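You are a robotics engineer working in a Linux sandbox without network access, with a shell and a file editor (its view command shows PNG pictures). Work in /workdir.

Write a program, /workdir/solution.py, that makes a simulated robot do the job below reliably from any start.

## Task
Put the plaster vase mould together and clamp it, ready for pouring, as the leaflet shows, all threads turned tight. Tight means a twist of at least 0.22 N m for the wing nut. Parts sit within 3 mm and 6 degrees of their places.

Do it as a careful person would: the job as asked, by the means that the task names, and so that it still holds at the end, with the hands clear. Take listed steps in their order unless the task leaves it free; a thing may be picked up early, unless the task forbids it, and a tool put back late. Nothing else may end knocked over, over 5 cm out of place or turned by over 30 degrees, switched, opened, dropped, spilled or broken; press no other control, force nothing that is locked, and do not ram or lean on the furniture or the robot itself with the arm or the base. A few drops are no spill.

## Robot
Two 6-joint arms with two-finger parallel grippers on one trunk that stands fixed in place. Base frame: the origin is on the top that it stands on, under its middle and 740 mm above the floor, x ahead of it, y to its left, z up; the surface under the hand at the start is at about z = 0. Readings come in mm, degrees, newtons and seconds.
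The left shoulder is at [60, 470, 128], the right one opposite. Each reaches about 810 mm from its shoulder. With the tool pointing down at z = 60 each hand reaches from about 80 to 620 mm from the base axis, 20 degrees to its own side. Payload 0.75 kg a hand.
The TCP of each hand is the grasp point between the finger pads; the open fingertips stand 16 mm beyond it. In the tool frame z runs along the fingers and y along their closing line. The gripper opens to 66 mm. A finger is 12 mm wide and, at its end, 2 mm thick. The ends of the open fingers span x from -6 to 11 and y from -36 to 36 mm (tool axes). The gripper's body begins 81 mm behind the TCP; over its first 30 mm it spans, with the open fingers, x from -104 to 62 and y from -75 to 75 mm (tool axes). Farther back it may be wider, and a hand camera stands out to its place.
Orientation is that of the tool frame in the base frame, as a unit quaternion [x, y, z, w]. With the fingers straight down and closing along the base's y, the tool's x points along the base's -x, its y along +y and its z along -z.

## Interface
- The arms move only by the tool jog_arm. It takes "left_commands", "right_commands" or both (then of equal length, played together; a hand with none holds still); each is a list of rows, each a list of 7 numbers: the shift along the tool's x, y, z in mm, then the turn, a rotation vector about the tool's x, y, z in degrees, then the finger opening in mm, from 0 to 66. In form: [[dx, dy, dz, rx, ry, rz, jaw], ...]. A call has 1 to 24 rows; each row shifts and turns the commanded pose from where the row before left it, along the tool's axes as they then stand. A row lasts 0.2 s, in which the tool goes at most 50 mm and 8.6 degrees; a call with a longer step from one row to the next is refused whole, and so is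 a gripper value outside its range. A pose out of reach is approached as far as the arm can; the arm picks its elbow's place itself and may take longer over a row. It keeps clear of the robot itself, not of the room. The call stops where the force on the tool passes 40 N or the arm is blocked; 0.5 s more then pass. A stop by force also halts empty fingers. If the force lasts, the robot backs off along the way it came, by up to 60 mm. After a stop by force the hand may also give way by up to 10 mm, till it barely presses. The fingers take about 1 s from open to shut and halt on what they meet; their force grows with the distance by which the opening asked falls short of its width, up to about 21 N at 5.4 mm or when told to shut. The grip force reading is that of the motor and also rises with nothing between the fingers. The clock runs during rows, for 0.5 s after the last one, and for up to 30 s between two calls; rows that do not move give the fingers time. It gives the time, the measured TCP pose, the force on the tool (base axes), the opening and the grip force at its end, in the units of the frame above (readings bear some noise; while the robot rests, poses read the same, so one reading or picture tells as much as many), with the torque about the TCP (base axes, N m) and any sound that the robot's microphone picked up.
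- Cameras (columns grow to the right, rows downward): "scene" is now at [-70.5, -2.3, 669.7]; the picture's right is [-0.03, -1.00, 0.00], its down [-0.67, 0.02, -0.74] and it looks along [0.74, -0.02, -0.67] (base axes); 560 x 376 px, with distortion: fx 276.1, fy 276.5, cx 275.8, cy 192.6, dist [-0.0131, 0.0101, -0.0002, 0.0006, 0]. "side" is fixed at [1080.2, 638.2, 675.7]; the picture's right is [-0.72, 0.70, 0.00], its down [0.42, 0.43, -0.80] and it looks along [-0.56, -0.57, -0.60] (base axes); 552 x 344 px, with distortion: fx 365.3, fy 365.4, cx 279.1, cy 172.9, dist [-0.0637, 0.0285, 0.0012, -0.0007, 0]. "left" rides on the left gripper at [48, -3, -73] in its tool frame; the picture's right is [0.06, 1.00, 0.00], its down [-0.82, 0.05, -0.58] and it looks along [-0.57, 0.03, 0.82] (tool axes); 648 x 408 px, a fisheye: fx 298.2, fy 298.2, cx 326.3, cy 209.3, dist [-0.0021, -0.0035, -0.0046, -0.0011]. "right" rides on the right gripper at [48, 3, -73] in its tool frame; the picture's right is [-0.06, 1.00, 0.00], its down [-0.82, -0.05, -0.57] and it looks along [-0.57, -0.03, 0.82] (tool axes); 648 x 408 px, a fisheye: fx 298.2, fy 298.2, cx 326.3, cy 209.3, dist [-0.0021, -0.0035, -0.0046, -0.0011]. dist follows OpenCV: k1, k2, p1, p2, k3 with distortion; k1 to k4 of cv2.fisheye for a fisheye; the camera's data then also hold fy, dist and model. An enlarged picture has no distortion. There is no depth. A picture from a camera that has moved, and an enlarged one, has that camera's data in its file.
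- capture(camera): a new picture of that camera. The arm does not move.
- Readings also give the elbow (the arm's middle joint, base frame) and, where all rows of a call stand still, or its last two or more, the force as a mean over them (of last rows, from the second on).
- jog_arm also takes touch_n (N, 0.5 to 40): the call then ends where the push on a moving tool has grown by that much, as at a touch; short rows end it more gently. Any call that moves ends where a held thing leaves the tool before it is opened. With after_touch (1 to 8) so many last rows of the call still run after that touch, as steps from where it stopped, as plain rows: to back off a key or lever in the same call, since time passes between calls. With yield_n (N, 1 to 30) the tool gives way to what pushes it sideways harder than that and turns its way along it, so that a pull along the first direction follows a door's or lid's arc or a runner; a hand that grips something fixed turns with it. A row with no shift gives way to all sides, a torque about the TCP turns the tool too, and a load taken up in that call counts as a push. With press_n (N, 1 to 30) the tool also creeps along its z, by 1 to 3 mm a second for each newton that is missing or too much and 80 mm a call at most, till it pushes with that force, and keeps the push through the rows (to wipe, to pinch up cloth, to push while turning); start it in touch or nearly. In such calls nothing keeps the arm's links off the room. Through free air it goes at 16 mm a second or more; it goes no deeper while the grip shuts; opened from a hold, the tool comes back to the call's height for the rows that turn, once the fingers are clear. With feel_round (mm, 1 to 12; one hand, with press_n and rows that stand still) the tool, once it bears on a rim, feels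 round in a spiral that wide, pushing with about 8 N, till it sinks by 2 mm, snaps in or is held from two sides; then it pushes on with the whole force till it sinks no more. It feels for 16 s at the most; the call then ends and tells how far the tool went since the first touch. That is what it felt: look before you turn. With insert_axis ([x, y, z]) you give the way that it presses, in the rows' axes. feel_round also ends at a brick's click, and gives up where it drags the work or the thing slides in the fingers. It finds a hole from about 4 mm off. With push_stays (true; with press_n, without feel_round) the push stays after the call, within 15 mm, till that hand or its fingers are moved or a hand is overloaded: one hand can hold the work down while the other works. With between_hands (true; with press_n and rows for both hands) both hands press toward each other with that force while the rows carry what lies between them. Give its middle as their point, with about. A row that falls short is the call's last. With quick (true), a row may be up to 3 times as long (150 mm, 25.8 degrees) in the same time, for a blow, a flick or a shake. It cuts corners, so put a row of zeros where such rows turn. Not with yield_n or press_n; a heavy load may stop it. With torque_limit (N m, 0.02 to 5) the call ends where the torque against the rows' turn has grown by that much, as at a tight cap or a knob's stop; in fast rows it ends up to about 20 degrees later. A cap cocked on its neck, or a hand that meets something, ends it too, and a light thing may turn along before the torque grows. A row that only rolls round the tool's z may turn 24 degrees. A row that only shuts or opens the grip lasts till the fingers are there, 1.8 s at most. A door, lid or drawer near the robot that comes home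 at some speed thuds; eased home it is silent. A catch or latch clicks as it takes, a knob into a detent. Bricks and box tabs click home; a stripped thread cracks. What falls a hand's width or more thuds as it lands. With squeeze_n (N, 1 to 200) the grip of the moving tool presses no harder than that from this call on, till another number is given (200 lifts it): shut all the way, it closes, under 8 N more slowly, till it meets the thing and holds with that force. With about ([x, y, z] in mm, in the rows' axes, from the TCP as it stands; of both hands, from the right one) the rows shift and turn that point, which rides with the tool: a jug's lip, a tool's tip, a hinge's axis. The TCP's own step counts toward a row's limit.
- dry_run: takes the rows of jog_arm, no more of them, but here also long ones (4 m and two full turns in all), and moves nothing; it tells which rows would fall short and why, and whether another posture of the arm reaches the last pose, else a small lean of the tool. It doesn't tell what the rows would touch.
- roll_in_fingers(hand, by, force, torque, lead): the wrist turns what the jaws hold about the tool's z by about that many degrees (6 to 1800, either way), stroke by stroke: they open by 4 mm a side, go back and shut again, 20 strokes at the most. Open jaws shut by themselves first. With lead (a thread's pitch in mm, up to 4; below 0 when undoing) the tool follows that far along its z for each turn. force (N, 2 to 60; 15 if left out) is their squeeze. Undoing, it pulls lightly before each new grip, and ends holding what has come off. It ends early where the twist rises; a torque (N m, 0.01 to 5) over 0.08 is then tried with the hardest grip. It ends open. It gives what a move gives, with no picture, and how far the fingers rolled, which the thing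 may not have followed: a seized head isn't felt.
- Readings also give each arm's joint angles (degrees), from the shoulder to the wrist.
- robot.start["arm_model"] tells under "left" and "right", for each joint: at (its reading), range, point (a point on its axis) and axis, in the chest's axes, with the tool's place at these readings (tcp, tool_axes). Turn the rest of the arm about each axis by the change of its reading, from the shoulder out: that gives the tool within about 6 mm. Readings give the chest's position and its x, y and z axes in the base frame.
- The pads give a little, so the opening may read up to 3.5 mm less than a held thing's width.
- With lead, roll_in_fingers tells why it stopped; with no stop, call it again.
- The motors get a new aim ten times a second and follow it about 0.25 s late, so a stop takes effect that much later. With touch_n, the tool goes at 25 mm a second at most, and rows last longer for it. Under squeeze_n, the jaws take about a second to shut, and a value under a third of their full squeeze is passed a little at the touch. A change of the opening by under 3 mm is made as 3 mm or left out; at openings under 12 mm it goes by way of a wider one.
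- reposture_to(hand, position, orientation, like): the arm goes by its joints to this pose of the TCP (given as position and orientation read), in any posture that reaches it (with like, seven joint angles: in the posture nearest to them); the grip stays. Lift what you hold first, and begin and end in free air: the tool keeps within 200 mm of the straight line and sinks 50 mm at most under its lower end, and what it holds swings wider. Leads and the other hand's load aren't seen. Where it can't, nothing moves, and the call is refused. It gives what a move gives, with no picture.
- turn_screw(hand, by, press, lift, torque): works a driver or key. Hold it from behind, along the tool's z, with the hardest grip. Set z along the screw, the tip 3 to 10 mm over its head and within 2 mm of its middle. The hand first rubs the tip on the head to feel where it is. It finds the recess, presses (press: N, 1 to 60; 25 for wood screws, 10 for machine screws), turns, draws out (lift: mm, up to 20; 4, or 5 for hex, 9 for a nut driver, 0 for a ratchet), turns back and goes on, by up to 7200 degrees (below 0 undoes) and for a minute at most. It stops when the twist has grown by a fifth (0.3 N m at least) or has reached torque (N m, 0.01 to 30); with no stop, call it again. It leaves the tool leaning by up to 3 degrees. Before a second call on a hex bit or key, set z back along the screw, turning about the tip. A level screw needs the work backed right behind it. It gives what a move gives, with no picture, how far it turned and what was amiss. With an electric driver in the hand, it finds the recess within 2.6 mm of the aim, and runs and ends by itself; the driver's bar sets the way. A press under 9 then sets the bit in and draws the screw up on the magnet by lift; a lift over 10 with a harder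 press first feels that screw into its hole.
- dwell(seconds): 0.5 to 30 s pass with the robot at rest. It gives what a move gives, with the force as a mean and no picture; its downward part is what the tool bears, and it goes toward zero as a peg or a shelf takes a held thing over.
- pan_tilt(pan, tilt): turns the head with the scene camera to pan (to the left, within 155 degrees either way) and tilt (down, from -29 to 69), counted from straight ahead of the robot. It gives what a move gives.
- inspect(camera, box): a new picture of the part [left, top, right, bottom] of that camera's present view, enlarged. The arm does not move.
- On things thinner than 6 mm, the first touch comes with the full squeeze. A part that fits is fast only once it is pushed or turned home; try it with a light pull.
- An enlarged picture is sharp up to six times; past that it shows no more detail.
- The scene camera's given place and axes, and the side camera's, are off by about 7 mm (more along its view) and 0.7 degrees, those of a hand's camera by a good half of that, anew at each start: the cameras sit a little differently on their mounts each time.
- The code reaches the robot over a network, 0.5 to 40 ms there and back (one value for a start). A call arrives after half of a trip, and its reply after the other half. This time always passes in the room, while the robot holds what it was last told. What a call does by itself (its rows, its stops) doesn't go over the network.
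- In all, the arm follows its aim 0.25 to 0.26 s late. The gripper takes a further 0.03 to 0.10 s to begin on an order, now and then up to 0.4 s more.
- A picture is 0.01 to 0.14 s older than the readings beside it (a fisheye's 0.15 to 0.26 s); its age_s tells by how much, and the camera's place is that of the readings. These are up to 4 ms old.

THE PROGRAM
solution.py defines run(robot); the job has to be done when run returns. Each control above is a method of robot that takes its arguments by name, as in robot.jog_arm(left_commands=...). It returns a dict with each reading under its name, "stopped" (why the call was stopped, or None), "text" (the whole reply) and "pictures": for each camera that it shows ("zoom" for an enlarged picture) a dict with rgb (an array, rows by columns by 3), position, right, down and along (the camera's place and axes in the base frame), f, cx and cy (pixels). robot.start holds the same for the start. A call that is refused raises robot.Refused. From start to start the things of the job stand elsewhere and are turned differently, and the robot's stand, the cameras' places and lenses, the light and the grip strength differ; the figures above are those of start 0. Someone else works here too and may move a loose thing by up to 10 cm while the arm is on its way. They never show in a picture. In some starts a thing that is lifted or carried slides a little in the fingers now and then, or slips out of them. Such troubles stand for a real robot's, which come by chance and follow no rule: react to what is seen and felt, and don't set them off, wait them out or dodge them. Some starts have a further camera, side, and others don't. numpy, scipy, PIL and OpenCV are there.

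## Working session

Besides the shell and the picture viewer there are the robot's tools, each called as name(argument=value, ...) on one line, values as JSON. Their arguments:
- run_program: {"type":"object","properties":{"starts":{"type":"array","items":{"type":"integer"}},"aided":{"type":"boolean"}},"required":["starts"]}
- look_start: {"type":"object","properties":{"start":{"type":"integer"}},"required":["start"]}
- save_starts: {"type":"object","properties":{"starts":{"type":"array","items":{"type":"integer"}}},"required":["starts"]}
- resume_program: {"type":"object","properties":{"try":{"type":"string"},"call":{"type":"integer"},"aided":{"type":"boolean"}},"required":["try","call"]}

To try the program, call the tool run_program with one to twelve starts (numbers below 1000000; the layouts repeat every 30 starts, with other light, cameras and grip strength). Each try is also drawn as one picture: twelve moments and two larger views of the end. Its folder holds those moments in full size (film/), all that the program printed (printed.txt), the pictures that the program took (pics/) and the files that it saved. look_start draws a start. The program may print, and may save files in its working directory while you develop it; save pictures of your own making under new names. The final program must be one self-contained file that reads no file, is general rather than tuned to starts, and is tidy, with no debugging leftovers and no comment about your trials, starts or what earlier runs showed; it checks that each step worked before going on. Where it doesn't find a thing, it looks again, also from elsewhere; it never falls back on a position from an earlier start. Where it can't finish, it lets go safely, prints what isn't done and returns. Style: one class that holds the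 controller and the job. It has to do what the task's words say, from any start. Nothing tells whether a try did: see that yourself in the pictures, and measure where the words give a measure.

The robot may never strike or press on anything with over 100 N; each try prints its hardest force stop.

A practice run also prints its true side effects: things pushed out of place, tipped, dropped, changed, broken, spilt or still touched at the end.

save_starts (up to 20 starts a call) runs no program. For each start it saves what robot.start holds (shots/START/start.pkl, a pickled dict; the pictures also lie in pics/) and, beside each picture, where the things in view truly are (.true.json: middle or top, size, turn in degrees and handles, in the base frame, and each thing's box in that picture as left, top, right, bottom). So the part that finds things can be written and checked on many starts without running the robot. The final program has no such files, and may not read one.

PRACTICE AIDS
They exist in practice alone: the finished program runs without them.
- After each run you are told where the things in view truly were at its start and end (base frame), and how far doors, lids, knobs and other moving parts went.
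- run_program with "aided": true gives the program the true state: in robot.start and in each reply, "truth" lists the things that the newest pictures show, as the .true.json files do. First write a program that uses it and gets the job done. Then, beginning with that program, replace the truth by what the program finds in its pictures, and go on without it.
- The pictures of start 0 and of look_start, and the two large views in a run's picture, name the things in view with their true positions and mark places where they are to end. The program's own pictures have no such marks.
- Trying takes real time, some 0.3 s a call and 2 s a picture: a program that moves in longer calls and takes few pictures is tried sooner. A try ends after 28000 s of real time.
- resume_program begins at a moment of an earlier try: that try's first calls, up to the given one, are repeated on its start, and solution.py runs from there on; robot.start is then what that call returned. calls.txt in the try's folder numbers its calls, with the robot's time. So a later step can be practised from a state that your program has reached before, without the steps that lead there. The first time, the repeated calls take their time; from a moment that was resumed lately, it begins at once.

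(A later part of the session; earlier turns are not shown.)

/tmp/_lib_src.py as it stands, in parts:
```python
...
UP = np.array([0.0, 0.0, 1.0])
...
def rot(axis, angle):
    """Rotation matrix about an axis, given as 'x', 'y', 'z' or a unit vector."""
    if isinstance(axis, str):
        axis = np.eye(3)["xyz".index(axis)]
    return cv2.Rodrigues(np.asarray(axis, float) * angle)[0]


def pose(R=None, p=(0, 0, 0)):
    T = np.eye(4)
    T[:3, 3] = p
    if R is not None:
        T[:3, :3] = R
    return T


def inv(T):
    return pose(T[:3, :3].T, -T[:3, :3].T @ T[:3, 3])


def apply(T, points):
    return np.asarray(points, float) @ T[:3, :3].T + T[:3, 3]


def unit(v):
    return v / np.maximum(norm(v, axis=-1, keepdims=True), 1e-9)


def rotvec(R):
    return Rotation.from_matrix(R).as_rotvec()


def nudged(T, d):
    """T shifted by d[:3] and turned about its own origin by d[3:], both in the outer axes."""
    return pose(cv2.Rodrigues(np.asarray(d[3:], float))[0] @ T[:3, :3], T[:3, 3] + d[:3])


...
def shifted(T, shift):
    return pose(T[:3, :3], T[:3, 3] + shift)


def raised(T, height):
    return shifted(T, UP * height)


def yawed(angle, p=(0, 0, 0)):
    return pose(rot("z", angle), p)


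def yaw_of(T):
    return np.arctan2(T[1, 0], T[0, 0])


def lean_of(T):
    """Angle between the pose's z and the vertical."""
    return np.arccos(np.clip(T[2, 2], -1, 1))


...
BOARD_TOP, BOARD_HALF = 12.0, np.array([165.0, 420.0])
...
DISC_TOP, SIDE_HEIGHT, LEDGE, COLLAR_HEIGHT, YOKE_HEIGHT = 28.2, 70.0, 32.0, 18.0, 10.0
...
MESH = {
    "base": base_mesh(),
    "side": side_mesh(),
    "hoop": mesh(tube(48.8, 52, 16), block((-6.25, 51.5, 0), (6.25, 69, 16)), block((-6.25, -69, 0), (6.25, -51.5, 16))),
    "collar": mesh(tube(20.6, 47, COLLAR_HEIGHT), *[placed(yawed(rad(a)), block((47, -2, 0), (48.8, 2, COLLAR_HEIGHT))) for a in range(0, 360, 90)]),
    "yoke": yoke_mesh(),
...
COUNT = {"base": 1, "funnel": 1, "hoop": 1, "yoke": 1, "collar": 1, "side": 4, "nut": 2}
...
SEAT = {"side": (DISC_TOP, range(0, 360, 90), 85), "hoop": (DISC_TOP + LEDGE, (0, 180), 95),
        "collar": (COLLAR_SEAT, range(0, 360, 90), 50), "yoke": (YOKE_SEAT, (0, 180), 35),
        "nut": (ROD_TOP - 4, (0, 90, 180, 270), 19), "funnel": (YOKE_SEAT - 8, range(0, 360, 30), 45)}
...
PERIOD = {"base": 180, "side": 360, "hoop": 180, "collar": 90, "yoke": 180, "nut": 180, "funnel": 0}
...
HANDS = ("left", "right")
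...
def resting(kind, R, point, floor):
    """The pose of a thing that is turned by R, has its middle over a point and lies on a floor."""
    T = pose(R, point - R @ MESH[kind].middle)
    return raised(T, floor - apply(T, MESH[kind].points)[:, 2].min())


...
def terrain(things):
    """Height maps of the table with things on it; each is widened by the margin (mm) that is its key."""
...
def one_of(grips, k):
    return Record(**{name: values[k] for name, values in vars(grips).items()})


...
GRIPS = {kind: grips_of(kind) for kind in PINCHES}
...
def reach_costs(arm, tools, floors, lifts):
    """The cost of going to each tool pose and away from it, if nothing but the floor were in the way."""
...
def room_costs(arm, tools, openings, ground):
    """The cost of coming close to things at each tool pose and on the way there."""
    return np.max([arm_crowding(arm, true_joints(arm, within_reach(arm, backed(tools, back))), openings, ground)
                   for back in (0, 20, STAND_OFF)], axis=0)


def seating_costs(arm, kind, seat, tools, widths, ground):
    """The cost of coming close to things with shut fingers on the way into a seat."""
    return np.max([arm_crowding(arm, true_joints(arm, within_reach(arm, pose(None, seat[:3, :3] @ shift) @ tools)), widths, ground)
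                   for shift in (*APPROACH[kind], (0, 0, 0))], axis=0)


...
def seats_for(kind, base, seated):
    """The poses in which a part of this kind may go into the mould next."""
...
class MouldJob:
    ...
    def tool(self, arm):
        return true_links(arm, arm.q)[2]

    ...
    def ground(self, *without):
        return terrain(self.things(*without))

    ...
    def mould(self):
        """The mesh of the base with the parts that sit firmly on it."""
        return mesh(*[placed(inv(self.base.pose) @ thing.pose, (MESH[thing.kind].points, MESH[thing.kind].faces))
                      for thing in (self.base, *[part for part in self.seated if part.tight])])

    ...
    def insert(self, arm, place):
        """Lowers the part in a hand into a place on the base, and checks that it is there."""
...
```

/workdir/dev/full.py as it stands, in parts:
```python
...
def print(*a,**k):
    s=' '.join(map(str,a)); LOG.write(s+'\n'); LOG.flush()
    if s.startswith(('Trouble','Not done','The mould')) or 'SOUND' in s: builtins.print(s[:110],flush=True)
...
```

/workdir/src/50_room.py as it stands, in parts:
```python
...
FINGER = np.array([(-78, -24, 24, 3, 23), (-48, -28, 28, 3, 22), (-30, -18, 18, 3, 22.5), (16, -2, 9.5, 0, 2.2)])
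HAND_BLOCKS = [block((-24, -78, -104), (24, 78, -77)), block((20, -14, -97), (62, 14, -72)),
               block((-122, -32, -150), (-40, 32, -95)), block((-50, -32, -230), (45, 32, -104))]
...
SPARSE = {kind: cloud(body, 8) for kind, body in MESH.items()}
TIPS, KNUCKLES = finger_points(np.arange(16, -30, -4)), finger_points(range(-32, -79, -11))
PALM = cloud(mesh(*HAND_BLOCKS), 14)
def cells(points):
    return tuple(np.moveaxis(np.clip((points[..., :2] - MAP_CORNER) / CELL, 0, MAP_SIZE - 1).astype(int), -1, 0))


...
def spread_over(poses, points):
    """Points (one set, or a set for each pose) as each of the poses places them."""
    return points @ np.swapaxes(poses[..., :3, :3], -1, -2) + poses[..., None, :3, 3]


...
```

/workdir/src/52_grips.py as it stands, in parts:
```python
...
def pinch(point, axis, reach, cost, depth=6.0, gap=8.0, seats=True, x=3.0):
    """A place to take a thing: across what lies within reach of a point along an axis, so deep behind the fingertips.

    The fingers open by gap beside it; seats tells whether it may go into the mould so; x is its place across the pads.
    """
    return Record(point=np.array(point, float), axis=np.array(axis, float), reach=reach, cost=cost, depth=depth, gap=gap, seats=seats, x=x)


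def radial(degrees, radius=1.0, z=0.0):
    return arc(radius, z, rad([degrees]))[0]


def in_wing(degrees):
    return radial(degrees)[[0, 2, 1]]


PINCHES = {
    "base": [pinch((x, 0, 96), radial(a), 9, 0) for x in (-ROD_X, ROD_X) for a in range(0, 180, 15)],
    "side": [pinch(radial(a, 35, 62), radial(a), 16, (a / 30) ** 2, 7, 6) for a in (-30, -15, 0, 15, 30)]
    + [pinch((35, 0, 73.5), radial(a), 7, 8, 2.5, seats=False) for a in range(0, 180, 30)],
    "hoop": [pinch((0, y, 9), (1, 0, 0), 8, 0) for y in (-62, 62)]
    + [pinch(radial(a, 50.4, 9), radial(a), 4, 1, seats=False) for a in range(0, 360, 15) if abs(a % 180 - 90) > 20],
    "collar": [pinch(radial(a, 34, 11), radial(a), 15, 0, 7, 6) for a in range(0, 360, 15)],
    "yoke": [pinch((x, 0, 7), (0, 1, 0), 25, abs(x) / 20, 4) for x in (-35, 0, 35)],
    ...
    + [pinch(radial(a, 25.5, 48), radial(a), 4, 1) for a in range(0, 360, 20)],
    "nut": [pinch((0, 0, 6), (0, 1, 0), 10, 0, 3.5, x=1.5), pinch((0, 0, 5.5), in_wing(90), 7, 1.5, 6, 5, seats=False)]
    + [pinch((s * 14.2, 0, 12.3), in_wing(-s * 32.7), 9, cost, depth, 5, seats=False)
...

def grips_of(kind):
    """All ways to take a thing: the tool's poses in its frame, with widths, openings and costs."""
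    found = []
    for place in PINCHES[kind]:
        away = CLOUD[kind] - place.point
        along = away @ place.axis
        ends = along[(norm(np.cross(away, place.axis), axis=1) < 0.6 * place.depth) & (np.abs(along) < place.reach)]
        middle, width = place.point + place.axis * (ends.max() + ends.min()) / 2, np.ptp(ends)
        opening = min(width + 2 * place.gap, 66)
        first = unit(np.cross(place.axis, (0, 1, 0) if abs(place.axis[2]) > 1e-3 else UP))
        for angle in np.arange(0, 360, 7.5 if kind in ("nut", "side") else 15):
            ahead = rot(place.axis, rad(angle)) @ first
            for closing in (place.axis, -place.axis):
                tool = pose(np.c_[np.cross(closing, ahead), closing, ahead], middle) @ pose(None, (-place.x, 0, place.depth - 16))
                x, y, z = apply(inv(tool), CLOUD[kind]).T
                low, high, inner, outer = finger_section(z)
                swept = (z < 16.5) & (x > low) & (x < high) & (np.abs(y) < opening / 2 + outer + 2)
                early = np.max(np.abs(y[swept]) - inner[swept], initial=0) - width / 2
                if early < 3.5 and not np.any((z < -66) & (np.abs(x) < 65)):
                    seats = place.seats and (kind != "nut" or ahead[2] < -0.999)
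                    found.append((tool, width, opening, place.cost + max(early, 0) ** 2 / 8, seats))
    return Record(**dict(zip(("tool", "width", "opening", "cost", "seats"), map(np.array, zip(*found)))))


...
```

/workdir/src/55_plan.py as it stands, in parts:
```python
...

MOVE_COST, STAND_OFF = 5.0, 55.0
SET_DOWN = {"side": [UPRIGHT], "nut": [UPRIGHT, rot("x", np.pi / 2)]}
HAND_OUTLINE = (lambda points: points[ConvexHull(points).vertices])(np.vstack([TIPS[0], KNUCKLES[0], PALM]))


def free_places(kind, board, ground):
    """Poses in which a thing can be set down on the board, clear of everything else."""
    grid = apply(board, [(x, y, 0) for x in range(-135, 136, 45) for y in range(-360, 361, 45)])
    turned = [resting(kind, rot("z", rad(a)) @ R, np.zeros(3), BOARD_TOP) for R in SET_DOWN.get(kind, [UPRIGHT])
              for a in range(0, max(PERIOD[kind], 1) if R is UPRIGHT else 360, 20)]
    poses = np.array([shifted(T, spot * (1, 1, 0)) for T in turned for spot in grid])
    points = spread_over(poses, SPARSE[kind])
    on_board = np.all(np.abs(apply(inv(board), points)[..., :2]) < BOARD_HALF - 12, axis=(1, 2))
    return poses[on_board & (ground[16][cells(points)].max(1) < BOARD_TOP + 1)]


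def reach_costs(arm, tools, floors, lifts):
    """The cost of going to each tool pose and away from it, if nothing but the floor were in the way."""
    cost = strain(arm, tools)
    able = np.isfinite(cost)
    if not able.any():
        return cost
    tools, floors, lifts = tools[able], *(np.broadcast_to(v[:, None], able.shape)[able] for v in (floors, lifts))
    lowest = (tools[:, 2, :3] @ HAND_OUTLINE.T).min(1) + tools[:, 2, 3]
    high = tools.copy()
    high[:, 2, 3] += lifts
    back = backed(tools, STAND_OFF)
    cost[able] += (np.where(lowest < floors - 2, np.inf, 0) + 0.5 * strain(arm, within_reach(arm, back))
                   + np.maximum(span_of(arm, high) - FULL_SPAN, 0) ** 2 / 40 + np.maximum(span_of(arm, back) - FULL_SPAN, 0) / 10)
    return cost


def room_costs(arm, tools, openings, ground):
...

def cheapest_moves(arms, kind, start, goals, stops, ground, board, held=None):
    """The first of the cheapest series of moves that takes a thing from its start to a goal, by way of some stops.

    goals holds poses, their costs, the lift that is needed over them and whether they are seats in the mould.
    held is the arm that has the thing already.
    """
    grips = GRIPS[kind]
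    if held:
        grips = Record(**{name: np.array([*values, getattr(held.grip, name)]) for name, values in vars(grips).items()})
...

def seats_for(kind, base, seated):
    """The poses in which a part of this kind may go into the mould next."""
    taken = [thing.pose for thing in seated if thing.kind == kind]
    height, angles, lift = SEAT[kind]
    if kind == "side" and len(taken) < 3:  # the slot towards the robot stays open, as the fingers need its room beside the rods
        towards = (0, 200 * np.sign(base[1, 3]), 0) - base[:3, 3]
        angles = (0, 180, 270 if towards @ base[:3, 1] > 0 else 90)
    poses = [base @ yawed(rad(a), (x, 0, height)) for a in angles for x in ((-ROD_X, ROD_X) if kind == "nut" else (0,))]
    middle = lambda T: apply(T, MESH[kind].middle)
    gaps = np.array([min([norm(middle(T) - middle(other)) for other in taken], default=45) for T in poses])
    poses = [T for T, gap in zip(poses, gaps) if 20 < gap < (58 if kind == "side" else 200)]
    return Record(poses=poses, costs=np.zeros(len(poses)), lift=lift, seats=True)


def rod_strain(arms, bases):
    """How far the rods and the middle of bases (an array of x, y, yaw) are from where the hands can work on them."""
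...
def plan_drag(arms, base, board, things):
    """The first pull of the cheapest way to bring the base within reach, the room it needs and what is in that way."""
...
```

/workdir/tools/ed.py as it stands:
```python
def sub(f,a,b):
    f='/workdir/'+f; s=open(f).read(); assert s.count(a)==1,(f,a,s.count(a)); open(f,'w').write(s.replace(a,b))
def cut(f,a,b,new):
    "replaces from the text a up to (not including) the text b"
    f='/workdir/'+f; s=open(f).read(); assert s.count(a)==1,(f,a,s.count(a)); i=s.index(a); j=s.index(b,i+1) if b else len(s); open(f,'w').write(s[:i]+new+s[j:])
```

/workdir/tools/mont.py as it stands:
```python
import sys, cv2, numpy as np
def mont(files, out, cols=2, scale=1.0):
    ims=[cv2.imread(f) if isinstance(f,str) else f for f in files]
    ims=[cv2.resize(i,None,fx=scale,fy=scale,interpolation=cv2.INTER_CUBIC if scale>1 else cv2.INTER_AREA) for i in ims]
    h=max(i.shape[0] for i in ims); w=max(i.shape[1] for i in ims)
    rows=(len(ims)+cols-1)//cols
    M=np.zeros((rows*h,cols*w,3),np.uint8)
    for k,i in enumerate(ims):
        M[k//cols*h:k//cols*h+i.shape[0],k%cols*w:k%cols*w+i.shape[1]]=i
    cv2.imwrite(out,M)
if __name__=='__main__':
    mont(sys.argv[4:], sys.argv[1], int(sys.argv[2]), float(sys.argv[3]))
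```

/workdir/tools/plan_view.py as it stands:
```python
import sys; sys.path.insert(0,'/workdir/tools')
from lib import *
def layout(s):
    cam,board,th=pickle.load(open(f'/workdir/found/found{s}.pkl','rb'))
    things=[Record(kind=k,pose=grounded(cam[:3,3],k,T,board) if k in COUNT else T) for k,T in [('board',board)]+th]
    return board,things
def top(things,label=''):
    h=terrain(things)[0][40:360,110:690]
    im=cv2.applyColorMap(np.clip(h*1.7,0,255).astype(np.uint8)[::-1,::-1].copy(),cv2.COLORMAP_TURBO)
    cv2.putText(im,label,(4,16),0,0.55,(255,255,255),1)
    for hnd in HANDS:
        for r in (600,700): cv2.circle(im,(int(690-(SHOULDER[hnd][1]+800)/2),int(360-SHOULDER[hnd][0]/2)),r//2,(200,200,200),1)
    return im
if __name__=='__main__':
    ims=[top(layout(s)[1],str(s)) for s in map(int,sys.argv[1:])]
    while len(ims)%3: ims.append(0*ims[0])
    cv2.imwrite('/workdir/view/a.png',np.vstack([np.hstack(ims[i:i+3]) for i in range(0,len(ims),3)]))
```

View /workdir/view/a.png

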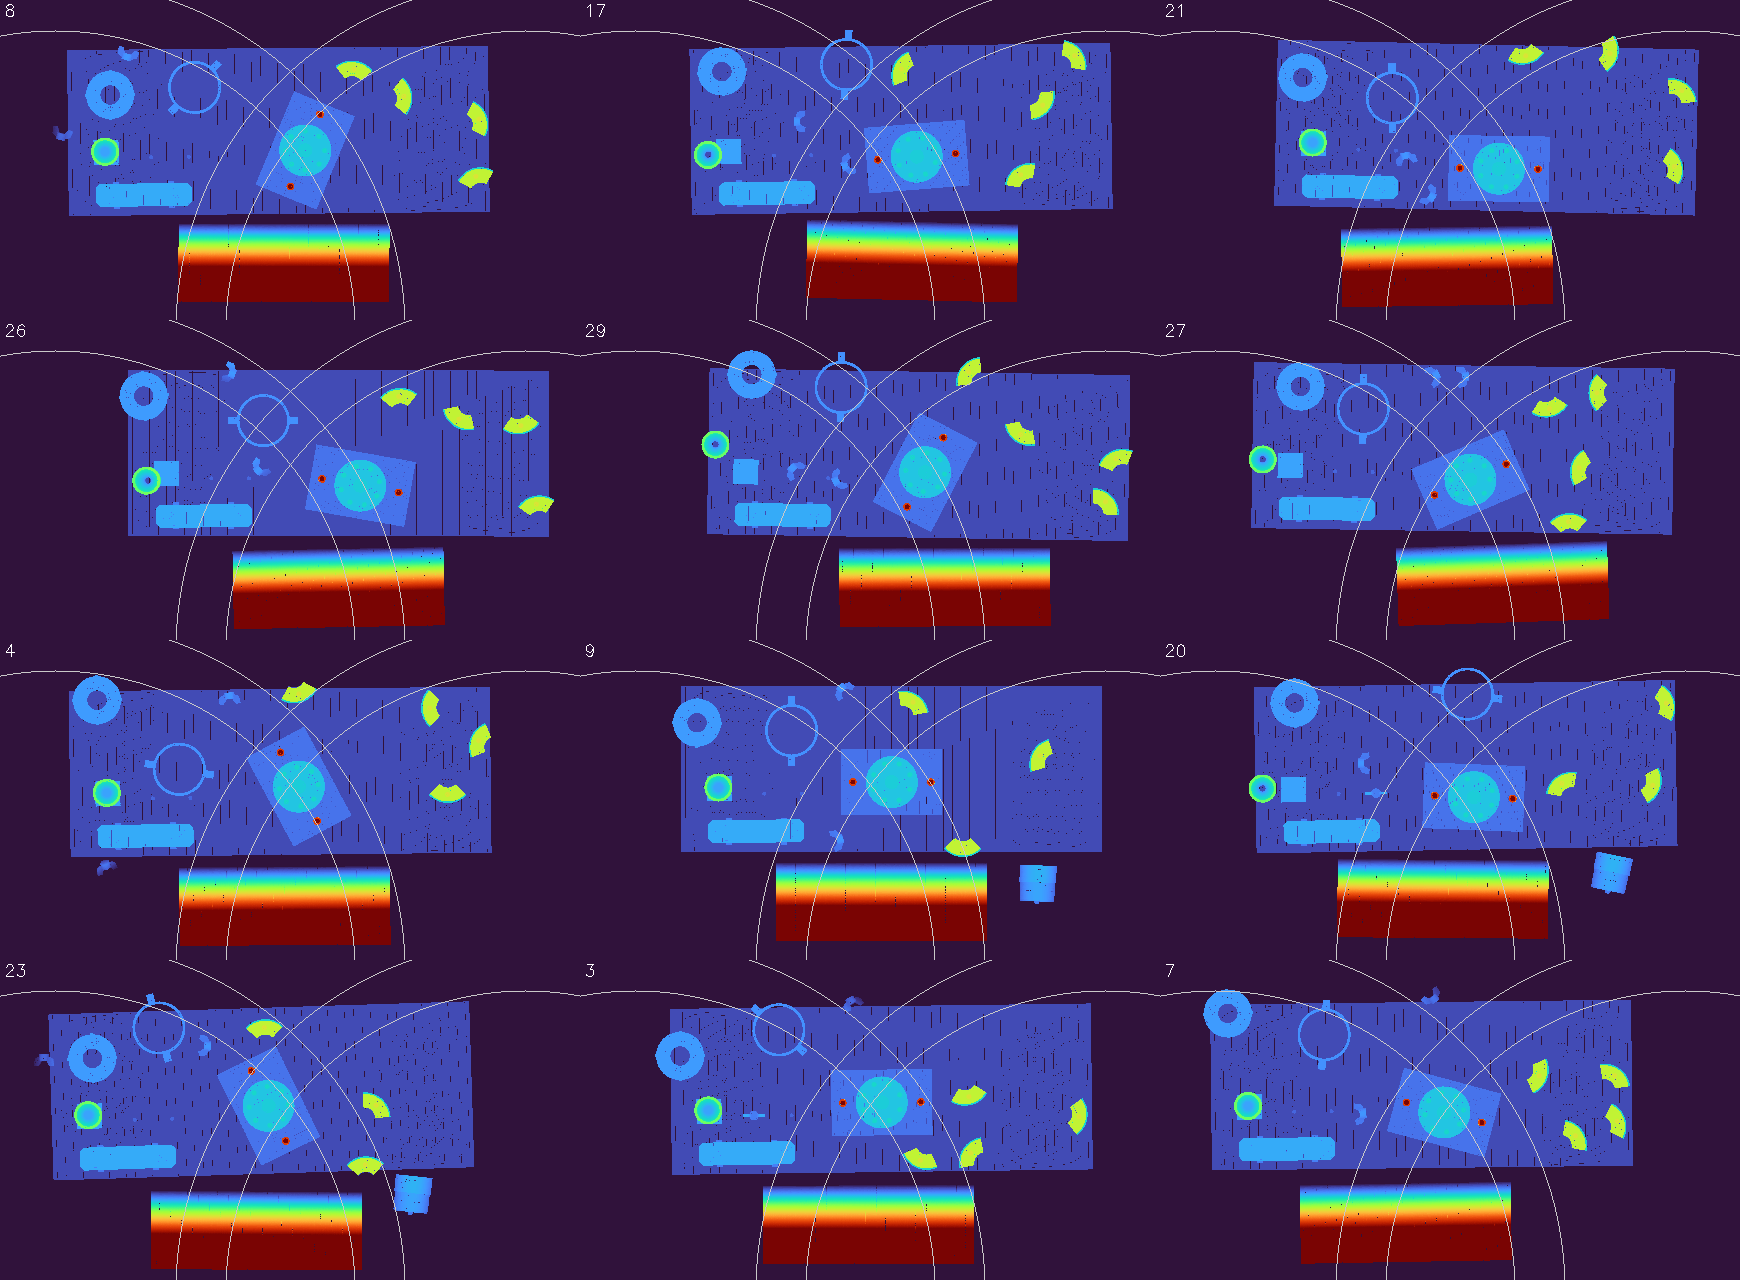

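```bash
cd /workdir && cat > /tmp/c.py <<'E'
import sys; sys.path.insert(0,'/workdir/tools')
from plan_view import *
arms=[Record(hand=h,zeros=np.zeros(6),stand=np.eye(4),mishaps={k:0*GRIPS[k].cost for k in GRIPS}) for h in HANDS]
G=GRIPS['collar']; print(sorted(set(np.degrees(np.arccos(-G.tool[:,2,2])).round())), sorted(set(G.cost.round(1))))
for s,kind in ((8,'collar'),(17,'collar'),(21,'collar'),(26,'collar'),(27,'hoop'),(29,'hoop')):
    board,things=layout(s); G=GRIPS[kind]
    base=[t for t in things if t.kind=='base'][0]; base.pose=yawed(yaw_of(base.pose),(*base.pose[:2,3],12))
    seated=[]
    for k,t in enumerate([t for t in things if t.kind=='side']): t.pose=base.pose@yawed(k*np.pi/2,(0,0,DISC_TOP)); seated.append(t)
    if kind=='collar': [t for t in things if t.kind=='hoop'][0].pose=base.pose@yawed(0,(0,0,SEAT['hoop'][0]))
    t=[t for t in things if t.kind==kind][0]; g=terrain([o for o in things if o is not t]); goals=seats_for(kind,base.pose,seated)
    for arm in arms:
        tl=(t.pose@G.tool); a=reach_costs(arm,tl[None],np.zeros(1),np.full(1,30.))[0]; ok=np.isfinite(a)
        b=a.copy()
        if ok.any(): b[ok]+=room_costs(arm,tl[ok],G.opening[ok],g)
        print(s,kind,arm.hand,'start',ok.sum(),np.isfinite(b).sum(),end=' | ')
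        for P in goals.poses:
            tl=P@G.tool; c=reach_costs(arm,tl[None],np.full(1,12.),np.full(1,goals.lift))[0]; c[~G.seats]=np.inf; ok=np.isfinite(c); d=c.copy(); e=c.copy()
            if ok.any():
                d[ok]+=room_costs(arm,tl[ok],G.opening[ok],g); near=seating_costs(arm,kind,P,tl[ok],G.width[ok],g); e[ok]=d[ok]+np.where(near<2,near,np.inf)
            print(ok.sum(),np.isfinite(d).sum(),np.isfinite(e).sum(),'both',np.isfinite(c+b).sum(),np.isfinite(e+b).sum(),end=' | ')
        print()
E
python3 /tmp/c.py
```

```text
[np.float64(0.0), np.float64(nan), np.float64(15.0), np.float64(nan), np.float64(nan), np.float64(nan), np.float64(nan), np.float64(165.0), np.float64(nan), np.float64(180.0), np.float64(nan), np.float64(nan), np.float64(nan), np.float64(nan), np.float64(nan), np.float64(nan), np.float64(nan), np.float64(nan), np.float64(nan), np.float64(nan), np.float64(nan), np.float64(nan), np.float64(nan), np.float64(nan), np.float64(nan), np.float64(nan), np.float64(nan), np.float64(nan), np.float64(nan), np.float64(nan)] [np.float64(0.1), np.float64(0.2), np.float64(0.3), np.float64(0.4), np.float64(0.5), np.float64(0.7), np.float64(0.8), np.float64(0.9), np.float64(1.0), np.float64(1.1), np.float64(1.2)]
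8 collar left start 133 133 | 15 14 14 both 14 13 | 15 14 14 both 15 14 | 15 14 14 both 13 12 | 15 14 14 both 14 13 | 
8 collar right start 0 0 | 59 57 57 both 0 0 | 59 57 57 both 0 0 | 59 57 57 both 0 0 | 59 57 57 both 0 0 | 
17 collar left start 110 110 | 0 0 0 both 0 0 | 0 0 0 both 0 0 | 0 0 0 both 0 0 | 0 0 0 both 0 0 | 
17 collar right start 0 0 | 115 113 112 both 0 0 | 115 113 112 both 0 0 | 115 113 112 both 0 0 | 115 113 112 both 0 0 | 
21 collar left start 116 116 | 0 0 0 both 0 0 | 0 0 0 both 0 0 | 0 0 0 both 0 0 | 0 0 0 both 0 0 | 
21 collar right start 0 0 | 133 133 129 both 0 0 | 133 133 129 both 0 0 | 133 133 129 both 0 0 | 133 133 129 both 0 0 | 
26 collar left start 113 113 | 0 0 0 both 0 0 | 0 0 0 both 0 0 | 0 0 0 both 0 0 | 0 0 0 both 0 0 | 
26 collar right start 0 0 | 132 130 129 both 0 0 | 132 130 129 both 0 0 | 132 130 129 both 0 0 | 132 130 129 both 0 0 | 
27 hoop left start 104 100 | 0 0 0 both 0 0 | 0 0 0 both 0 0 | 
27 hoop right start 0 0 | 10 4 2 both 0 0 | 11 4 2 both 0 0 | 
29 hoop left start 26 24 | 2 2 2 both 0 0 | 1 1 1 both 0 0 | 
29 hoop right start 0 0 | 12 10 8 both 0 0 | 13 11 9 both 0 0 | /tmp/c.py:4: RuntimeWarning: invalid value encountered in arccos
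  G=GRIPS['collar']; print(sorted(set(np.degrees(np.arccos(-G.tool[:,2,2])).round())), sorted(set(G.cost.round(1))))
```

```bash
cd /workdir && python3 - <<'E'
import sys; sys.path.insert(0,'tools')
from ed import *
sub('src/52_grips.py','''    "collar": [pinch(radial(a, 34, 11), radial(a), 15, 0, 7, 6) for a in range(0, 360, 15)],''','''    "collar": [pinch(radial(a, 34, z), radial(a), 15, cost, 7, 6) for a in range(0, 360, 15) for z, cost in ((11, 0), (15, 1))],''')
E
cat > /tmp/g.py <<'E'
import sys; sys.path.insert(0,'/workdir/tools')
from lib import *
for k,G in GRIPS.items():
    l=np.degrees(np.arccos(np.clip(-G.tool[:,2,2],-1,1))).round()
    print(k,len(l),{int(a):(int((l==a).sum()),float(G.cost[l==a].min().round(1))) for a in sorted(set(l)) if a<=60 and k not in('nut',)})
E
python3 /tmp/g.py
```

```text
base 532 {0: (48, 0.0), 15: (96, 0.0), 30: (88, 0.0), 45: (76, 0.0), 60: (60, 0.0)}
side 224 {0: (22, 0.2), 8: (20, 0.2), 15: (20, 0.5), 22: (6, 0.7), 23: (8, 1.0), 30: (8, 0.7), 38: (8, 0.6), 45: (8, 0.6), 52: (2, 1.1), 53: (6, 0.6), 60: (8, 0.6)}
hoop 422 {0: (40, 0.0), 15: (76, 0.0), 30: (76, 0.0), 45: (14, 0.0), 60: (4, 0.0)}
collar 492 {0: (96, 0.1), 15: (192, 0.2), 30: (60, 1.5)}
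yoke 104 {0: (6, 0.0), 15: (12, 0.0), 30: (12, 0.0), 45: (12, 0.0), 60: (4, 1.8)}
funnel 714 {0: (60, 0.5), 15: (120, 0.5), 30: (78, 0.5), 45: (48, 0.5), 60: (48, 0.5)}
nut 262 {}
```

```bash
cd /workdir && cat > /tmp/c.py <<'E'
import sys,time; sys.path.insert(0,'/workdir/tools')
from plan_view import *
arms=[Record(hand=h,zeros=np.zeros(6),stand=np.eye(4),mishaps={k:0*GRIPS[k].cost for k in GRIPS}) for h in HANDS]
for s in range(30):
    board,things=layout(s)
    for t in things:
        if t.kind not in SEAT: continue
        G=GRIPS[t.kind]; g=terrain([o for o in things if o is not t]); out=[]; best=np.inf; n=0
        for arm in arms:
            tl=(t.pose@G.tool); a=reach_costs(arm,tl[None],np.zeros(1),np.full(1,30.))[0]+G.cost; ok=np.isfinite(a)
            b=a.copy()
            if ok.any(): b[ok]+=room_costs(arm,tl[ok],G.opening[ok],g)
            k=b.argmin(); best=min(best,b[k]); n+=np.isfinite(b).sum()
            out.append(f'{arm.hand[0]} {ok.sum()}/{np.isfinite(b).sum()}'+(f' c{b[k]:.1f} w{G.width[k]:.0f} lean{np.degrees(np.pi-lean_of(tl[k])):.0f}' if np.isfinite(b[k]) else ''))
        if best>4.5 or n<4: print(s,t.kind,apply(t.pose,MESH[t.kind].middle).round(),'lean %.0f'%np.degrees(lean_of(t.pose)),*out)
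E
python3 /tmp/c.py
```

```text
3 nut [634.  35.  10.] lean 79 l 4/0 r 0/0
4 side [614. -17.  50.] lean 0 l 0/0 r 0/0
4 nut [266. 368.   9.] lean 123 l 9/1 c7.5 w11 lean34 r 0/0
5 side [588. -40.  50.] lean 0 l 5/4 c5.3 w26 lean60 r 0/0
5 nut [359. 452.  10.] lean 80 l 49/0 r 0/0
6 side [582.  10.  50.] lean 0 l 0/0 r 15/2 c4.1 w26 lean38
6 nut [443. 400.  11.] lean 78 l 51/6 c6.2 w12 lean13 r 0/0
7 nut [646.  36.  12.] lean 87 l 0/0 r 0/0
9 side [ 230. -335.   18.] lean 90 l 0/0 r 0/0
9 nut [620.  53.  20.] lean 91 l 6/0 r 0/0
10 side [589.  25.  50.] lean 0 l 22/4 c4.7 w25 lean30 r 0/0
12 nut [430. 428.  10.] lean 83 l 42/6 c6.2 w11 lean22 r 0/0
13 hoop [617. -32.  20.] lean 0 l 3/1 c2.2 w12 lean30 r 2/0
13 nut [402. 406.   7.] lean 120 l 16/1 c7.0 w11 lean30 r 0/0
16 nut [567.  27.  21.] lean 90 l 0/0 r 0/0
17 nut [390.  45.  21.] lean 90 l 17/1 c6.1 w11 lean0 r 21/0
19 nut [407. 394.  10.] lean 80 l 43/2 c7.0 w12 lean19 r 0/0
20 side [ 251. -322.   18.] lean 90 l 0/0 r 0/0
21 side [ 610. -151.   50.] lean 0 l 0/0 r 0/0
23 side [ 249. -244.   18.] lean 90 l 0/0 r 0/0
24 side [612. -77.  50.] lean 0 l 4/3 c5.9 w26 lean60 r 4/3 c5.6 w25 lean60
28 nut [ 614. -107.   21.] lean 89 l 0/0 r 6/0
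```

```bash
cd /workdir && cat > /tmp/c.py <<'E'
import sys,time; sys.path.insert(0,'/workdir/tools')
from plan_view import *
for s in (9,20,23):
    board,things=layout(s)
    for t in things:
        if t.kind=='side' and lean_of(t.pose)>.3: print(s,apply(t.pose,MESH['side'].middle),'x',t.pose[:3,0],'z',t.pose[:3,2])
        if t.kind=='leaflet': print('  leaflet',t.pose[:3,3])
E
python3 /tmp/c.py; ls shots/9 shots/9/pics | head -20; ls runs | grep -E "start(9|20|23)$"
```

```text
  leaflet [176.89 -23.07  -0.5 ]
9 [ 230.37 -335.17   17.82] x [-0.  0.  1.] z [-1.    0.04 -0.  ]
  leaflet [182.87  14.28  -0.5 ]
20 [ 251.17 -322.11   17.75] x [-0.  0.  1.] z [-0.98  0.2  -0.01]
  leaflet [159.41  67.23  -0.47]
23 [ 248.87 -244.37   17.69] x [-0.01  0.01  1.  ] z [-0.99  0.11 -0.01]
shots/9:
pics
start.pkl

shots/9/pics:
000_left.json
000_left.png
000_left.true.json
000_right.json
000_right.png
000_right.true.json
000_scene.json
000_scene.png
000_scene.true.json
000_side.json
000_side.png
000_side.true.json
010_start9
017_start23
018_start9
019_start20
020_start23
```

```bash
cd /workdir && cp -r src /tmp/src_041 && python3 - <<'E'
import sys; sys.path.insert(0,'tools')
from ed import *
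G='src/52_grips.py'
sub(G,'''    "side": [pinch(radial(a, 35, 62), radial(a), 16, (a / 30) ** 2, 7, 6) for a in (-30, -15, 0, 15, 30)]
    + [pinch((35, 0, 73.5), radial(a), 7, 8, 2.5, seats=False) for a in range(0, 180, 30)],''','''    "side": [pinch(radial(a, 35, 62), radial(a), 16, (a / 30) ** 2, 7, 6) for a in (-30, -15, 0, 15, 30)],''')
cut(G,'''    "nut": [pinch((0, 0, 6)''','''}


def grips_of''','''    "nut": [pinch((0, 0, 6), (0, 1, 0), 10, 0, 3.5, x=1.5), pinch((0, 0, 17), (1, 0, 0), 25, 0.5, 5, 6, seats=False)]
    + [pinch((0, y, 5.5), UP, 7, cost, depth, 5, seats=False) for y, depth, cost in ((0, 4, 1), (6.5, 4, 2.5), (-6.5, 4, 2.5))]
    + [pinch((s * 14.2, 0, 12.3), in_wing(-s * 32.7), 9, cost, depth, 5, seats=False) for s in (1, -1) for depth, cost in ((6, 0), (3.5, 2))]
    + [pinch((s * 6, 0, 10.3), in_wing(s * 35.3), 22, 3, 5, 6, seats=False) for s in (1, -1)],
''')
E
sed -n 18,40p src/52_grips.py; cat tools/ed.py; cat > /tmp/g.py <<'E'
import sys; sys.path.insert(0,'/workdir/tools')
from lib import *
full=PINCHES['nut']
for p in full:
    PINCHES['nut']=[p]
    try:
        G=grips_of('nut'); a=G.tool[::2,:3,2]
        first=unit(np.cross(p.axis,(0,1,0))) if abs(p.axis[1])<.9 else np.array([1.,0,0])
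        ang=np.degrees(np.arctan2(a@first,-a[:,1])).round()
        print(p.point,p.axis,len(G.cost),'w',G.width[0].round(1),sorted(ang[np.abs(ang)<=90].astype(int).tolist()))
    except Exception as e: print(p.point,p.axis,'none',e)
E
python3 /tmp/g.py
```

```text
    return radial(degrees)[[0, 2, 1]]


PINCHES = {
    "base": [pinch((x, 0, 96), radial(a), 9, 0) for x in (-ROD_X, ROD_X) for a in range(0, 180, 15)],
    "side": [pinch(radial(a, 35, 62), radial(a), 16, (a / 30) ** 2, 7, 6) for a in (-30, -15, 0, 15, 30)],
    "hoop": [pinch((0, y, 9), (1, 0, 0), 8, 0) for y in (-62, 62)]
    + [pinch(radial(a, 50.4, 9), radial(a), 4, 1, seats=False) for a in range(0, 360, 15) if abs(a % 180 - 90) > 20],
    "collar": [pinch(radial(a, 34, z), radial(a), 15, cost, 7, 6) for a in range(0, 360, 15) for z, cost in ((11, 0), (15, 1))],
    "yoke": [pinch((x, 0, 7), (0, 1, 0), 25, abs(x) / 20, 4) for x in (-35, 0, 35)],
    "funnel": [pinch((0, 0, 47), radial(a), 30, 0.5, 5) for a in range(0, 180, 15)]
    + [pinch(radial(a, 25.5, 48), radial(a), 4, 1) for a in range(0, 360, 20)],
    "nut": [pinch((0, 0, 6), (0, 1, 0), 10, 0, 3.5, x=1.5), pinch((0, 0, 17), (1, 0, 0), 25, 0.5, 5, 6, seats=False)]
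    + [pinch((0, y, 5.5), UP, 7, cost, depth, 5, seats=False) for y, depth, cost in ((0, 4, 1), (6.5, 4, 2.5), (-6.5, 4, 2.5))]
    + [pinch((s * 14.2, 0, 12.3), in_wing(-s * 32.7), 9, cost, depth, 5, seats=False) for s in (1, -1) for depth, cost in ((6, 0), (3.5, 2))]
    + [pinch((s * 6, 0, 10.3), in_wing(s * 35.3), 22, 3, 5, 6, seats=False) for s in (1, -1)],
}


def grips_of(kind):
    """All ways to take a thing: the tool's poses in its frame, with widths, openings and costs."""
    found = []
    for place in PINCHES[kind]:
def sub(f,a,b):
    f='/workdir/'+f; s=open(f).read(); assert s.count(a)==1,(f,a,s.count(a)); open(f,'w').write(s.replace(a,b))
def cut(f,a,b,new):
    "replaces from the text a up to (not including) the text b"
    f='/workdir/'+f; s=open(f).read(); assert s.count(a)==1,(f,a,s.count(a)); i=s.index(a); j=s.index(b,i+1) if b else len(s); open(f,'w').write(s[:i]+new+s[j:])
[0. 0. 6.] [0. 1. 0.] 96 w 17.0 [-90, -90, -90, -90, -90, -90, -90, -90, -90, -90, -90, -90, -90, -90, -90, -90, -90, -90, -90, -90, -90, -90, -90, -90, 90, 90, 90, 90, 90, 90, 90, 90, 90, 90, 90, 90, 90, 90, 90, 90, 90, 90, 90, 90, 90, 90, 90, 90]
[ 0.  0. 17.] [1. 0. 0.] 96 w 40.9 [-90, -82, -75, -68, -60, -53, -45, -38, -30, -23, -15, -7, 0, 8, 15, 22, 30, 38, 45, 53, 60, 67, 75, 83, 90]
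[0.  0.  5.5] [0. 0. 1.] 20 w 11.0 [-15, -8, 0, 8, 15]
[0.  6.5 5.5] [0. 0. 1.] 34 w 11.0 [-60, -52, -45, -38, -30, -22, -15, -8, 0, 8, 15, 23, 30, 38, 45, 53, 60]
[ 0.  -6.5  5.5] [0. 0. 1.] 34 w 11.0 []
[14.2  0.  12.3] [ 0.84  0.   -0.54] 30 w 11.7 [-90, -83, -75, -68, -52, -38, -23, -15, -7]
[14.2  0.  12.3] [ 0.84  0.   -0.54] 47 w 11.7 [-90, -83, -75, -68, -60, -52, -45, -38, -30, -23, -15, -7, 0]
[-14.2   0.   12.3] [0.84 0.   0.54] 26 w 11.7 [-90, -83, -75, -68, -52, -23, -7]
[-14.2   0.   12.3] [0.84 0.   0.54] 47 w 11.7 [-90, -83, -75, -68, -60, -52, -45, -38, -30, -23, -15, -7]
[ 6.   0.  10.3] [0.82 0.   0.58] 96 w 35.7 [-90, -83, -75, -68, -60, -52, -45, -37, -30, -23, -15, -8, 0, 8, 15, 23, 30, 38, 45, 53, 60, 68, 75, 83, 90]
[-6.   0.  10.3] [ 0.82  0.   -0.58] 96 w 35.7 [-90, -83, -75, -68, -60, -52, -45, -37, -30, -23, -15, -8, 0, 8, 15, 23, 30, 38, 45, 53, 60, 68, 75, 83, 90]
```

```bash
cd /workdir && python3 - <<'E'
import sys; sys.path.insert(0,'tools')
from ed import *
P='src/55_plan.py'
cut(P,'MOVE_COST, STAND_OFF','def reach_costs','''MOVE_COST, STAND_OFF = 5.0, 55.0
HAND_OUTLINE = (lambda points: points[ConvexHull(points).vertices])(np.vstack([TIPS[0], KNUCKLES[0], PALM]))
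# A lying nut may be set down lying on a wing, or tipped so little that it falls upright.
NUT_LYING = [rot("x", np.pi / 2) @ rot("z", rad(a)) for a in (-18, 18)]
NUT_TIPPED = [rot(radial(a), rad(27)) for a in (-45, 0, 45)]
# The tool may come at a slant to a grip; the thing then rights itself as the fingers shut.
SLANT_ANGLES = np.array([(0, 0, 0), *[(a, 0, 0) for a in (-24, -12, 12, 24)], (0, 0, -15), (0, 0, 15)])
SLANTS = np.array([nudged(pose(None, PADS), np.r_[0, 0, 0, rad(angles)]) @ pose(None, -PADS) for angles in SLANT_ANGLES])
SLANT_SIZES = norm(SLANT_ANGLES, axis=1)


def free_places(kind, board, ground, pitch=45, margin=16, ways=()):
    """Poses in which a thing can be set down on the board, clear of everything else, and the one in which each comes to rest."""
    grid = apply(board, [(x, y, 0) for x in np.arange(-135, 136, pitch) for y in np.arange(-360, 361, pitch)])
    step = 30 if kind == "nut" else 20
    turned = [rot("z", rad(a)) for a in range(0, max(PERIOD[kind], 1), step)]
    rests, standing = list(range(len(turned))), len(turned)
    for R in ways:
        for k, a in enumerate(range(0, 360, step)):
            rests.append(k % standing if R[2, 2] > 0.7 else len(turned))
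            turned.append(rot("z", rad(a)) @ R)
    turned = [resting(kind, R, np.zeros(3), BOARD_TOP) for R in turned]
    poses = np.array([shifted(T, spot * (1, 1, 0)) for spot in grid for T in turned])
    rests = np.add.outer(np.arange(len(grid)) * len(turned), rests).ravel()
    points = spread_over(poses, SPARSE[kind])
    free = np.all(np.abs(apply(inv(board), points)[..., :2]) < BOARD_HALF - 12, axis=(1, 2))
    free &= ground[margin][cells(points)].max(1) < BOARD_TOP + 1
    free &= free[rests]
    return Record(poses=poses[free], rests=np.cumsum(free)[rests[free]] - 1, lift=30, seats=False)


''')
cut(P,'def cheapest_moves','def seats_for','''def taking_costs(arm, tools, openings, ground):
    """The cost of taking a thing with each of some tool poses, and the slant that suits each."""
    tools = tools @ SLANTS[:, None]
    cost = reach_costs(arm, tools, np.zeros(len(tools)), np.full(len(tools), 30)) + (SLANT_SIZES[:, None] / 10) ** 1.5
    if (able := np.isfinite(cost)).any():
        cost[able] += room_costs(arm, tools[able], np.minimum(openings + SLANT_SIZES[:, None] / 4, 66)[able], ground)
    return cost.min(0), cost.argmin(0)


def cheapest_moves(arms, kind, start, goals, stops, ground, held):
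    """The first of the cheapest series of moves that takes a thing from its start to a goal, by way of some stops.

    goals holds poses, the lift that is needed over them and whether they are seats in the mould.
    held is the arm that has the thing already, if any. The room round a pose is only checked once a series leads over it.
    """
    grips = GRIPS[kind]
    if held:
        grips = Record(**{name: np.array([*values, getattr(held.grip, name)]) for name, values in vars(grips).items()})
    poses, first = np.array([start, *goals.poses, *stops.poses]), len(goals.poses) + 1
    tools, rests = poses[:, None] @ grips.tool, np.r_[:first, first + stops.rests]
    if held:  # a fingertip may touch the board a little before the thing does
        tools[first:, -1, 2, 3] += 3
    lifts = np.where(np.arange(len(poses)) < first, goals.lift, 30)
    cost = np.stack([reach_costs(arm, tools, np.full(len(poses), BOARD_TOP), lifts) for arm in arms], axis=1)
    slants, bearable = np.zeros(cost.shape[1:], int), np.full(len(grips.tool), 2.0)
    if held:
        cost[0], bearable[-1] = np.inf, 6
        cost[0, [arm is held for arm in arms].index(True), -1] = 0
    else:
        cost[0], slants[:] = zip(*[taking_costs(arm, tools[0], grips.opening, ground) for arm in arms])
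    cost += grips.cost / 2
    cost[:, :, :len(GRIPS[kind].tool)] += [arm.mishaps[kind] for arm in arms]
    if goals.seats:
        cost[1:first, :, ~grips.seats] = np.inf
    cost, unchecked = cost.reshape(len(poses), -1).astype(np.float32), np.arange(len(poses)) > 0
    for _ in range(500):
        rest = np.where(np.arange(len(poses)) < first, 0, np.inf).astype(np.float32)
        rest[0], doubt = np.inf, np.float32(0.6) * unchecked
        for _ in range(3):
            onward = (cost + (rest + doubt)[:, None]).min(0)
            rest[first:] = (cost[first:] + onward).min(1)[stops.rests] + MOVE_COST
        totals = cost + (rest + doubt)[:, None]
        onward, route, ways = totals.min(0), [0], []
        if np.isinf((cost[0] + onward).min()):
            return None
        while not ways or route[-1] >= first:
            ways.append((cost[route[-1]] + onward).argmin())
            route += [landing := totals[:, ways[-1]].argmin(), rests[landing]]
        if not unchecked[route].any():
            hand, k = divmod(ways[0], len(grips.tool))
            grip = one_of(grips, k)
            grip.opening = min(grip.opening + SLANT_SIZES[slants[hand, k]] / 4, 66)
            return Record(arm=arms[hand], grip=grip, approach=grip.tool @ SLANTS[slants[hand, k]], target=poses[route[1]],
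                          rest=poses[route[2]], count=len(ways), cost=(cost[0] + onward).min())
        for i in {i for i in route if unchecked[i]}:
            unchecked[i] = False
            for arm, row in zip(arms, cost[i].reshape(len(arms), -1)):
                if (able := np.isfinite(row)).any():
                    row[able] += room_costs(arm, tools[i, able], grips.opening[able], ground)
                    if goals.seats and i < first:
                        near = seating_costs(arm, kind, poses[i], tools[i, able], grips.width[able], ground)
                        row[able] += np.where(near < bearable[able], near, np.inf)
    return None


def next_move(arms, kind, start, goals, ground, board, held=None):
    """The next move of a thing: straight to a goal if that is easy, or else by way of the board."""
    move = cheapest_moves(arms, kind, start, goals, Record(poses=[], rests=np.zeros(0, int)), ground, held)
    ways = NUT_LYING + NUT_TIPPED if kind == "nut" and (held or lean_of(start) > 0.5) else ()
    for pitch, margin in ((67.5, 16), (33.75, 8)) if ways else ((45, 16), (22.5, 8)):
        if move is None or (move.cost > MOVE_COST + 3 and margin > 8):
            move = cheapest_moves(arms, kind, start, goals, free_places(kind, board, ground, pitch, margin, ways), ground, held) or move
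    return move


''')
sub(P,"return Record(poses=poses, costs=np.zeros(len(poses)), lift=lift, seats=True)","return Record(poses=poses, lift=lift, seats=True)")
sub('src/50_room.py',"HAND_BLOCKS = [","PADS = np.array([3.0, 0.0, 10.0])\nHAND_BLOCKS = [")
E
cat > dev/test_plan.py <<'E'
import sys,time,re; sys.path.insert(0,'/workdir/tools')
from plan_view import *
arms=[Record(hand=h,zeros=np.zeros(6),stand=np.eye(4),mishaps={k:0*GRIPS[k].cost for k in GRIPS}) for h in HANDS]
KINDS=os.environ.get('K','side hoop collar yoke nut funnel').split()
for s in map(int,sys.argv[1:]):
    board,things=layout(s); t0=time.time()
    base=[t for t in things if t.kind=='base'][0]; base.pose=yawed(yaw_of(base.pose),(*base.pose[:2,3],12))
    log=[]
    at=np.array([[*base.pose[:2,3],yaw_of(base.pose)]])
    if rod_strain(arms,at)[0]>8:
        oth=[t for t in things if t.kind not in('board','base')]
        d=plan_drag(arms,base.pose,board,oth)
        log.append(f'DRAG{len(d.pulls)}({d.at[0]:.0f},{d.at[1]:.0f},{np.degrees(d.at[2]):.0f})')
        for t,h in zip(oth,d.hits):
            if h and t.kind in COUNT:
                g=terrain([o for o in things if o is not t]); P=free_places(t.kind,board,terrain([o for o in things if o is not t]+[Record(kind='base',pose=yawed(a[2],(*a[:2],12))) for a in d.trail]))
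                m=next_move(arms,t.kind,t.pose,P,g,board)
                log.append(f'clear {t.kind} {m and round(m.cost,1)}')
                if m: t.pose=m.rest
        base.pose=yawed(d.at[2],(*d.at[:2],12))
    seated=[]
    for kind in ['side']*4+['hoop','collar','yoke','nut','nut','funnel']:
        goals=seats_for(kind,base.pose,seated); opts=[]; left=[t for t in things if t.kind==kind and not any(t is x for x in seated)]
        for t in left if kind in KINDS else []:
            g=terrain([o for o in things if o is not t]); m=next_move(arms,kind,t.pose,goals,g,board)
            if m: opts.append((m.cost,t,m,g))
        if not opts:
            t=left[0]
            if kind in KINDS: log.append(f'FAIL-{kind}({t.pose[0,3]:.0f},{t.pose[1,3]:.0f},{np.degrees(lean_of(t.pose)):.0f})')
            t.pose=goals.poses[0]; seated.append(t); continue
        c,t,m,g=min(opts,key=lambda o:o[0]); msg=f'{kind[:2]}{c:.0f}:'
        for _ in range(5):
            if m is None: msg+='LOST'; break
            sl=np.degrees(norm(rotvec(m.approach[:3,:3].T@m.grip.tool[:3,:3])))
            msg+=m.arm.hand[0].upper()+f'{np.degrees(np.pi-lean_of(t.pose@m.approach)):.0f}/{np.degrees(np.pi-lean_of(m.target@m.grip.tool)):.0f}'+(f's{sl:.0f}' if sl>1 else '')+(f'w{m.grip.width:.0f}'+'uT-l'[int(min(np.degrees(lean_of(m.target))/25,3))] if kind=='nut' and m.count>1 else '')
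            t.pose=m.rest
            if m.count==1: break
            m=next_move(arms,kind,t.pose,goals,g,board)
        if kind=='nut': t.pose=raised(t.pose,-8)
        seated.append(t); log.append(msg)
    print(s,f"{time.time()-t0:.0f}s"," ".join(l for l in log if not re.match(r"..[0-7]:",l)),flush=True)
E
cat > tools/tp.sh <<'E'
export OMP_NUM_THREADS=1 OPENBLAS_NUM_THREADS=1; cd /workdir
S=${*:-$(seq 0 29)}; A=$(echo $S | tr ' ' '\n' | awk 'NR%2'); B=$(echo $S | tr ' ' '\n' | awk 'NR%2==0')
python3 dev/test_plan.py $A > /tmp/o1 2>&1 & sleep 1; python3 dev/test_plan.py $B > /tmp/o2 2>&1; wait; cat /tmp/o1 /tmp/o2 | sort -n -s | cut -c1-330
E
K="side hoop collar yoke funnel" sh tools/tp.sh 4 5 8 17 21 24 26 27 29 13
```

```text
4 4s DRAG2(392,-7,75) si15:L50/45s24L8/8
5 5s DRAG1(443,-113,315) si10:R32/22s24
8 4s DRAG1(417,-96,128) yo8:L45/45
13 5s DRAG1(405,-13,107) si8:R0/0L22/22 ho12:L30/30R30/30
17 4s DRAG1(392,-119,105) ho10:L30/30R30/30 co10:L15/15R30/30
21 3s DRAG1(377,-115,92) ho8:L0/0R30/30
24 6s 
26 4s co12:L30/30R30/30 yo11:L46/45s12
27 18s ho26:L15/15R45/45R15/15
29 23s FAIL-side(520,-320,0) FAIL-hoop(585,58,0) FAIL-collar(611,237,0)
```

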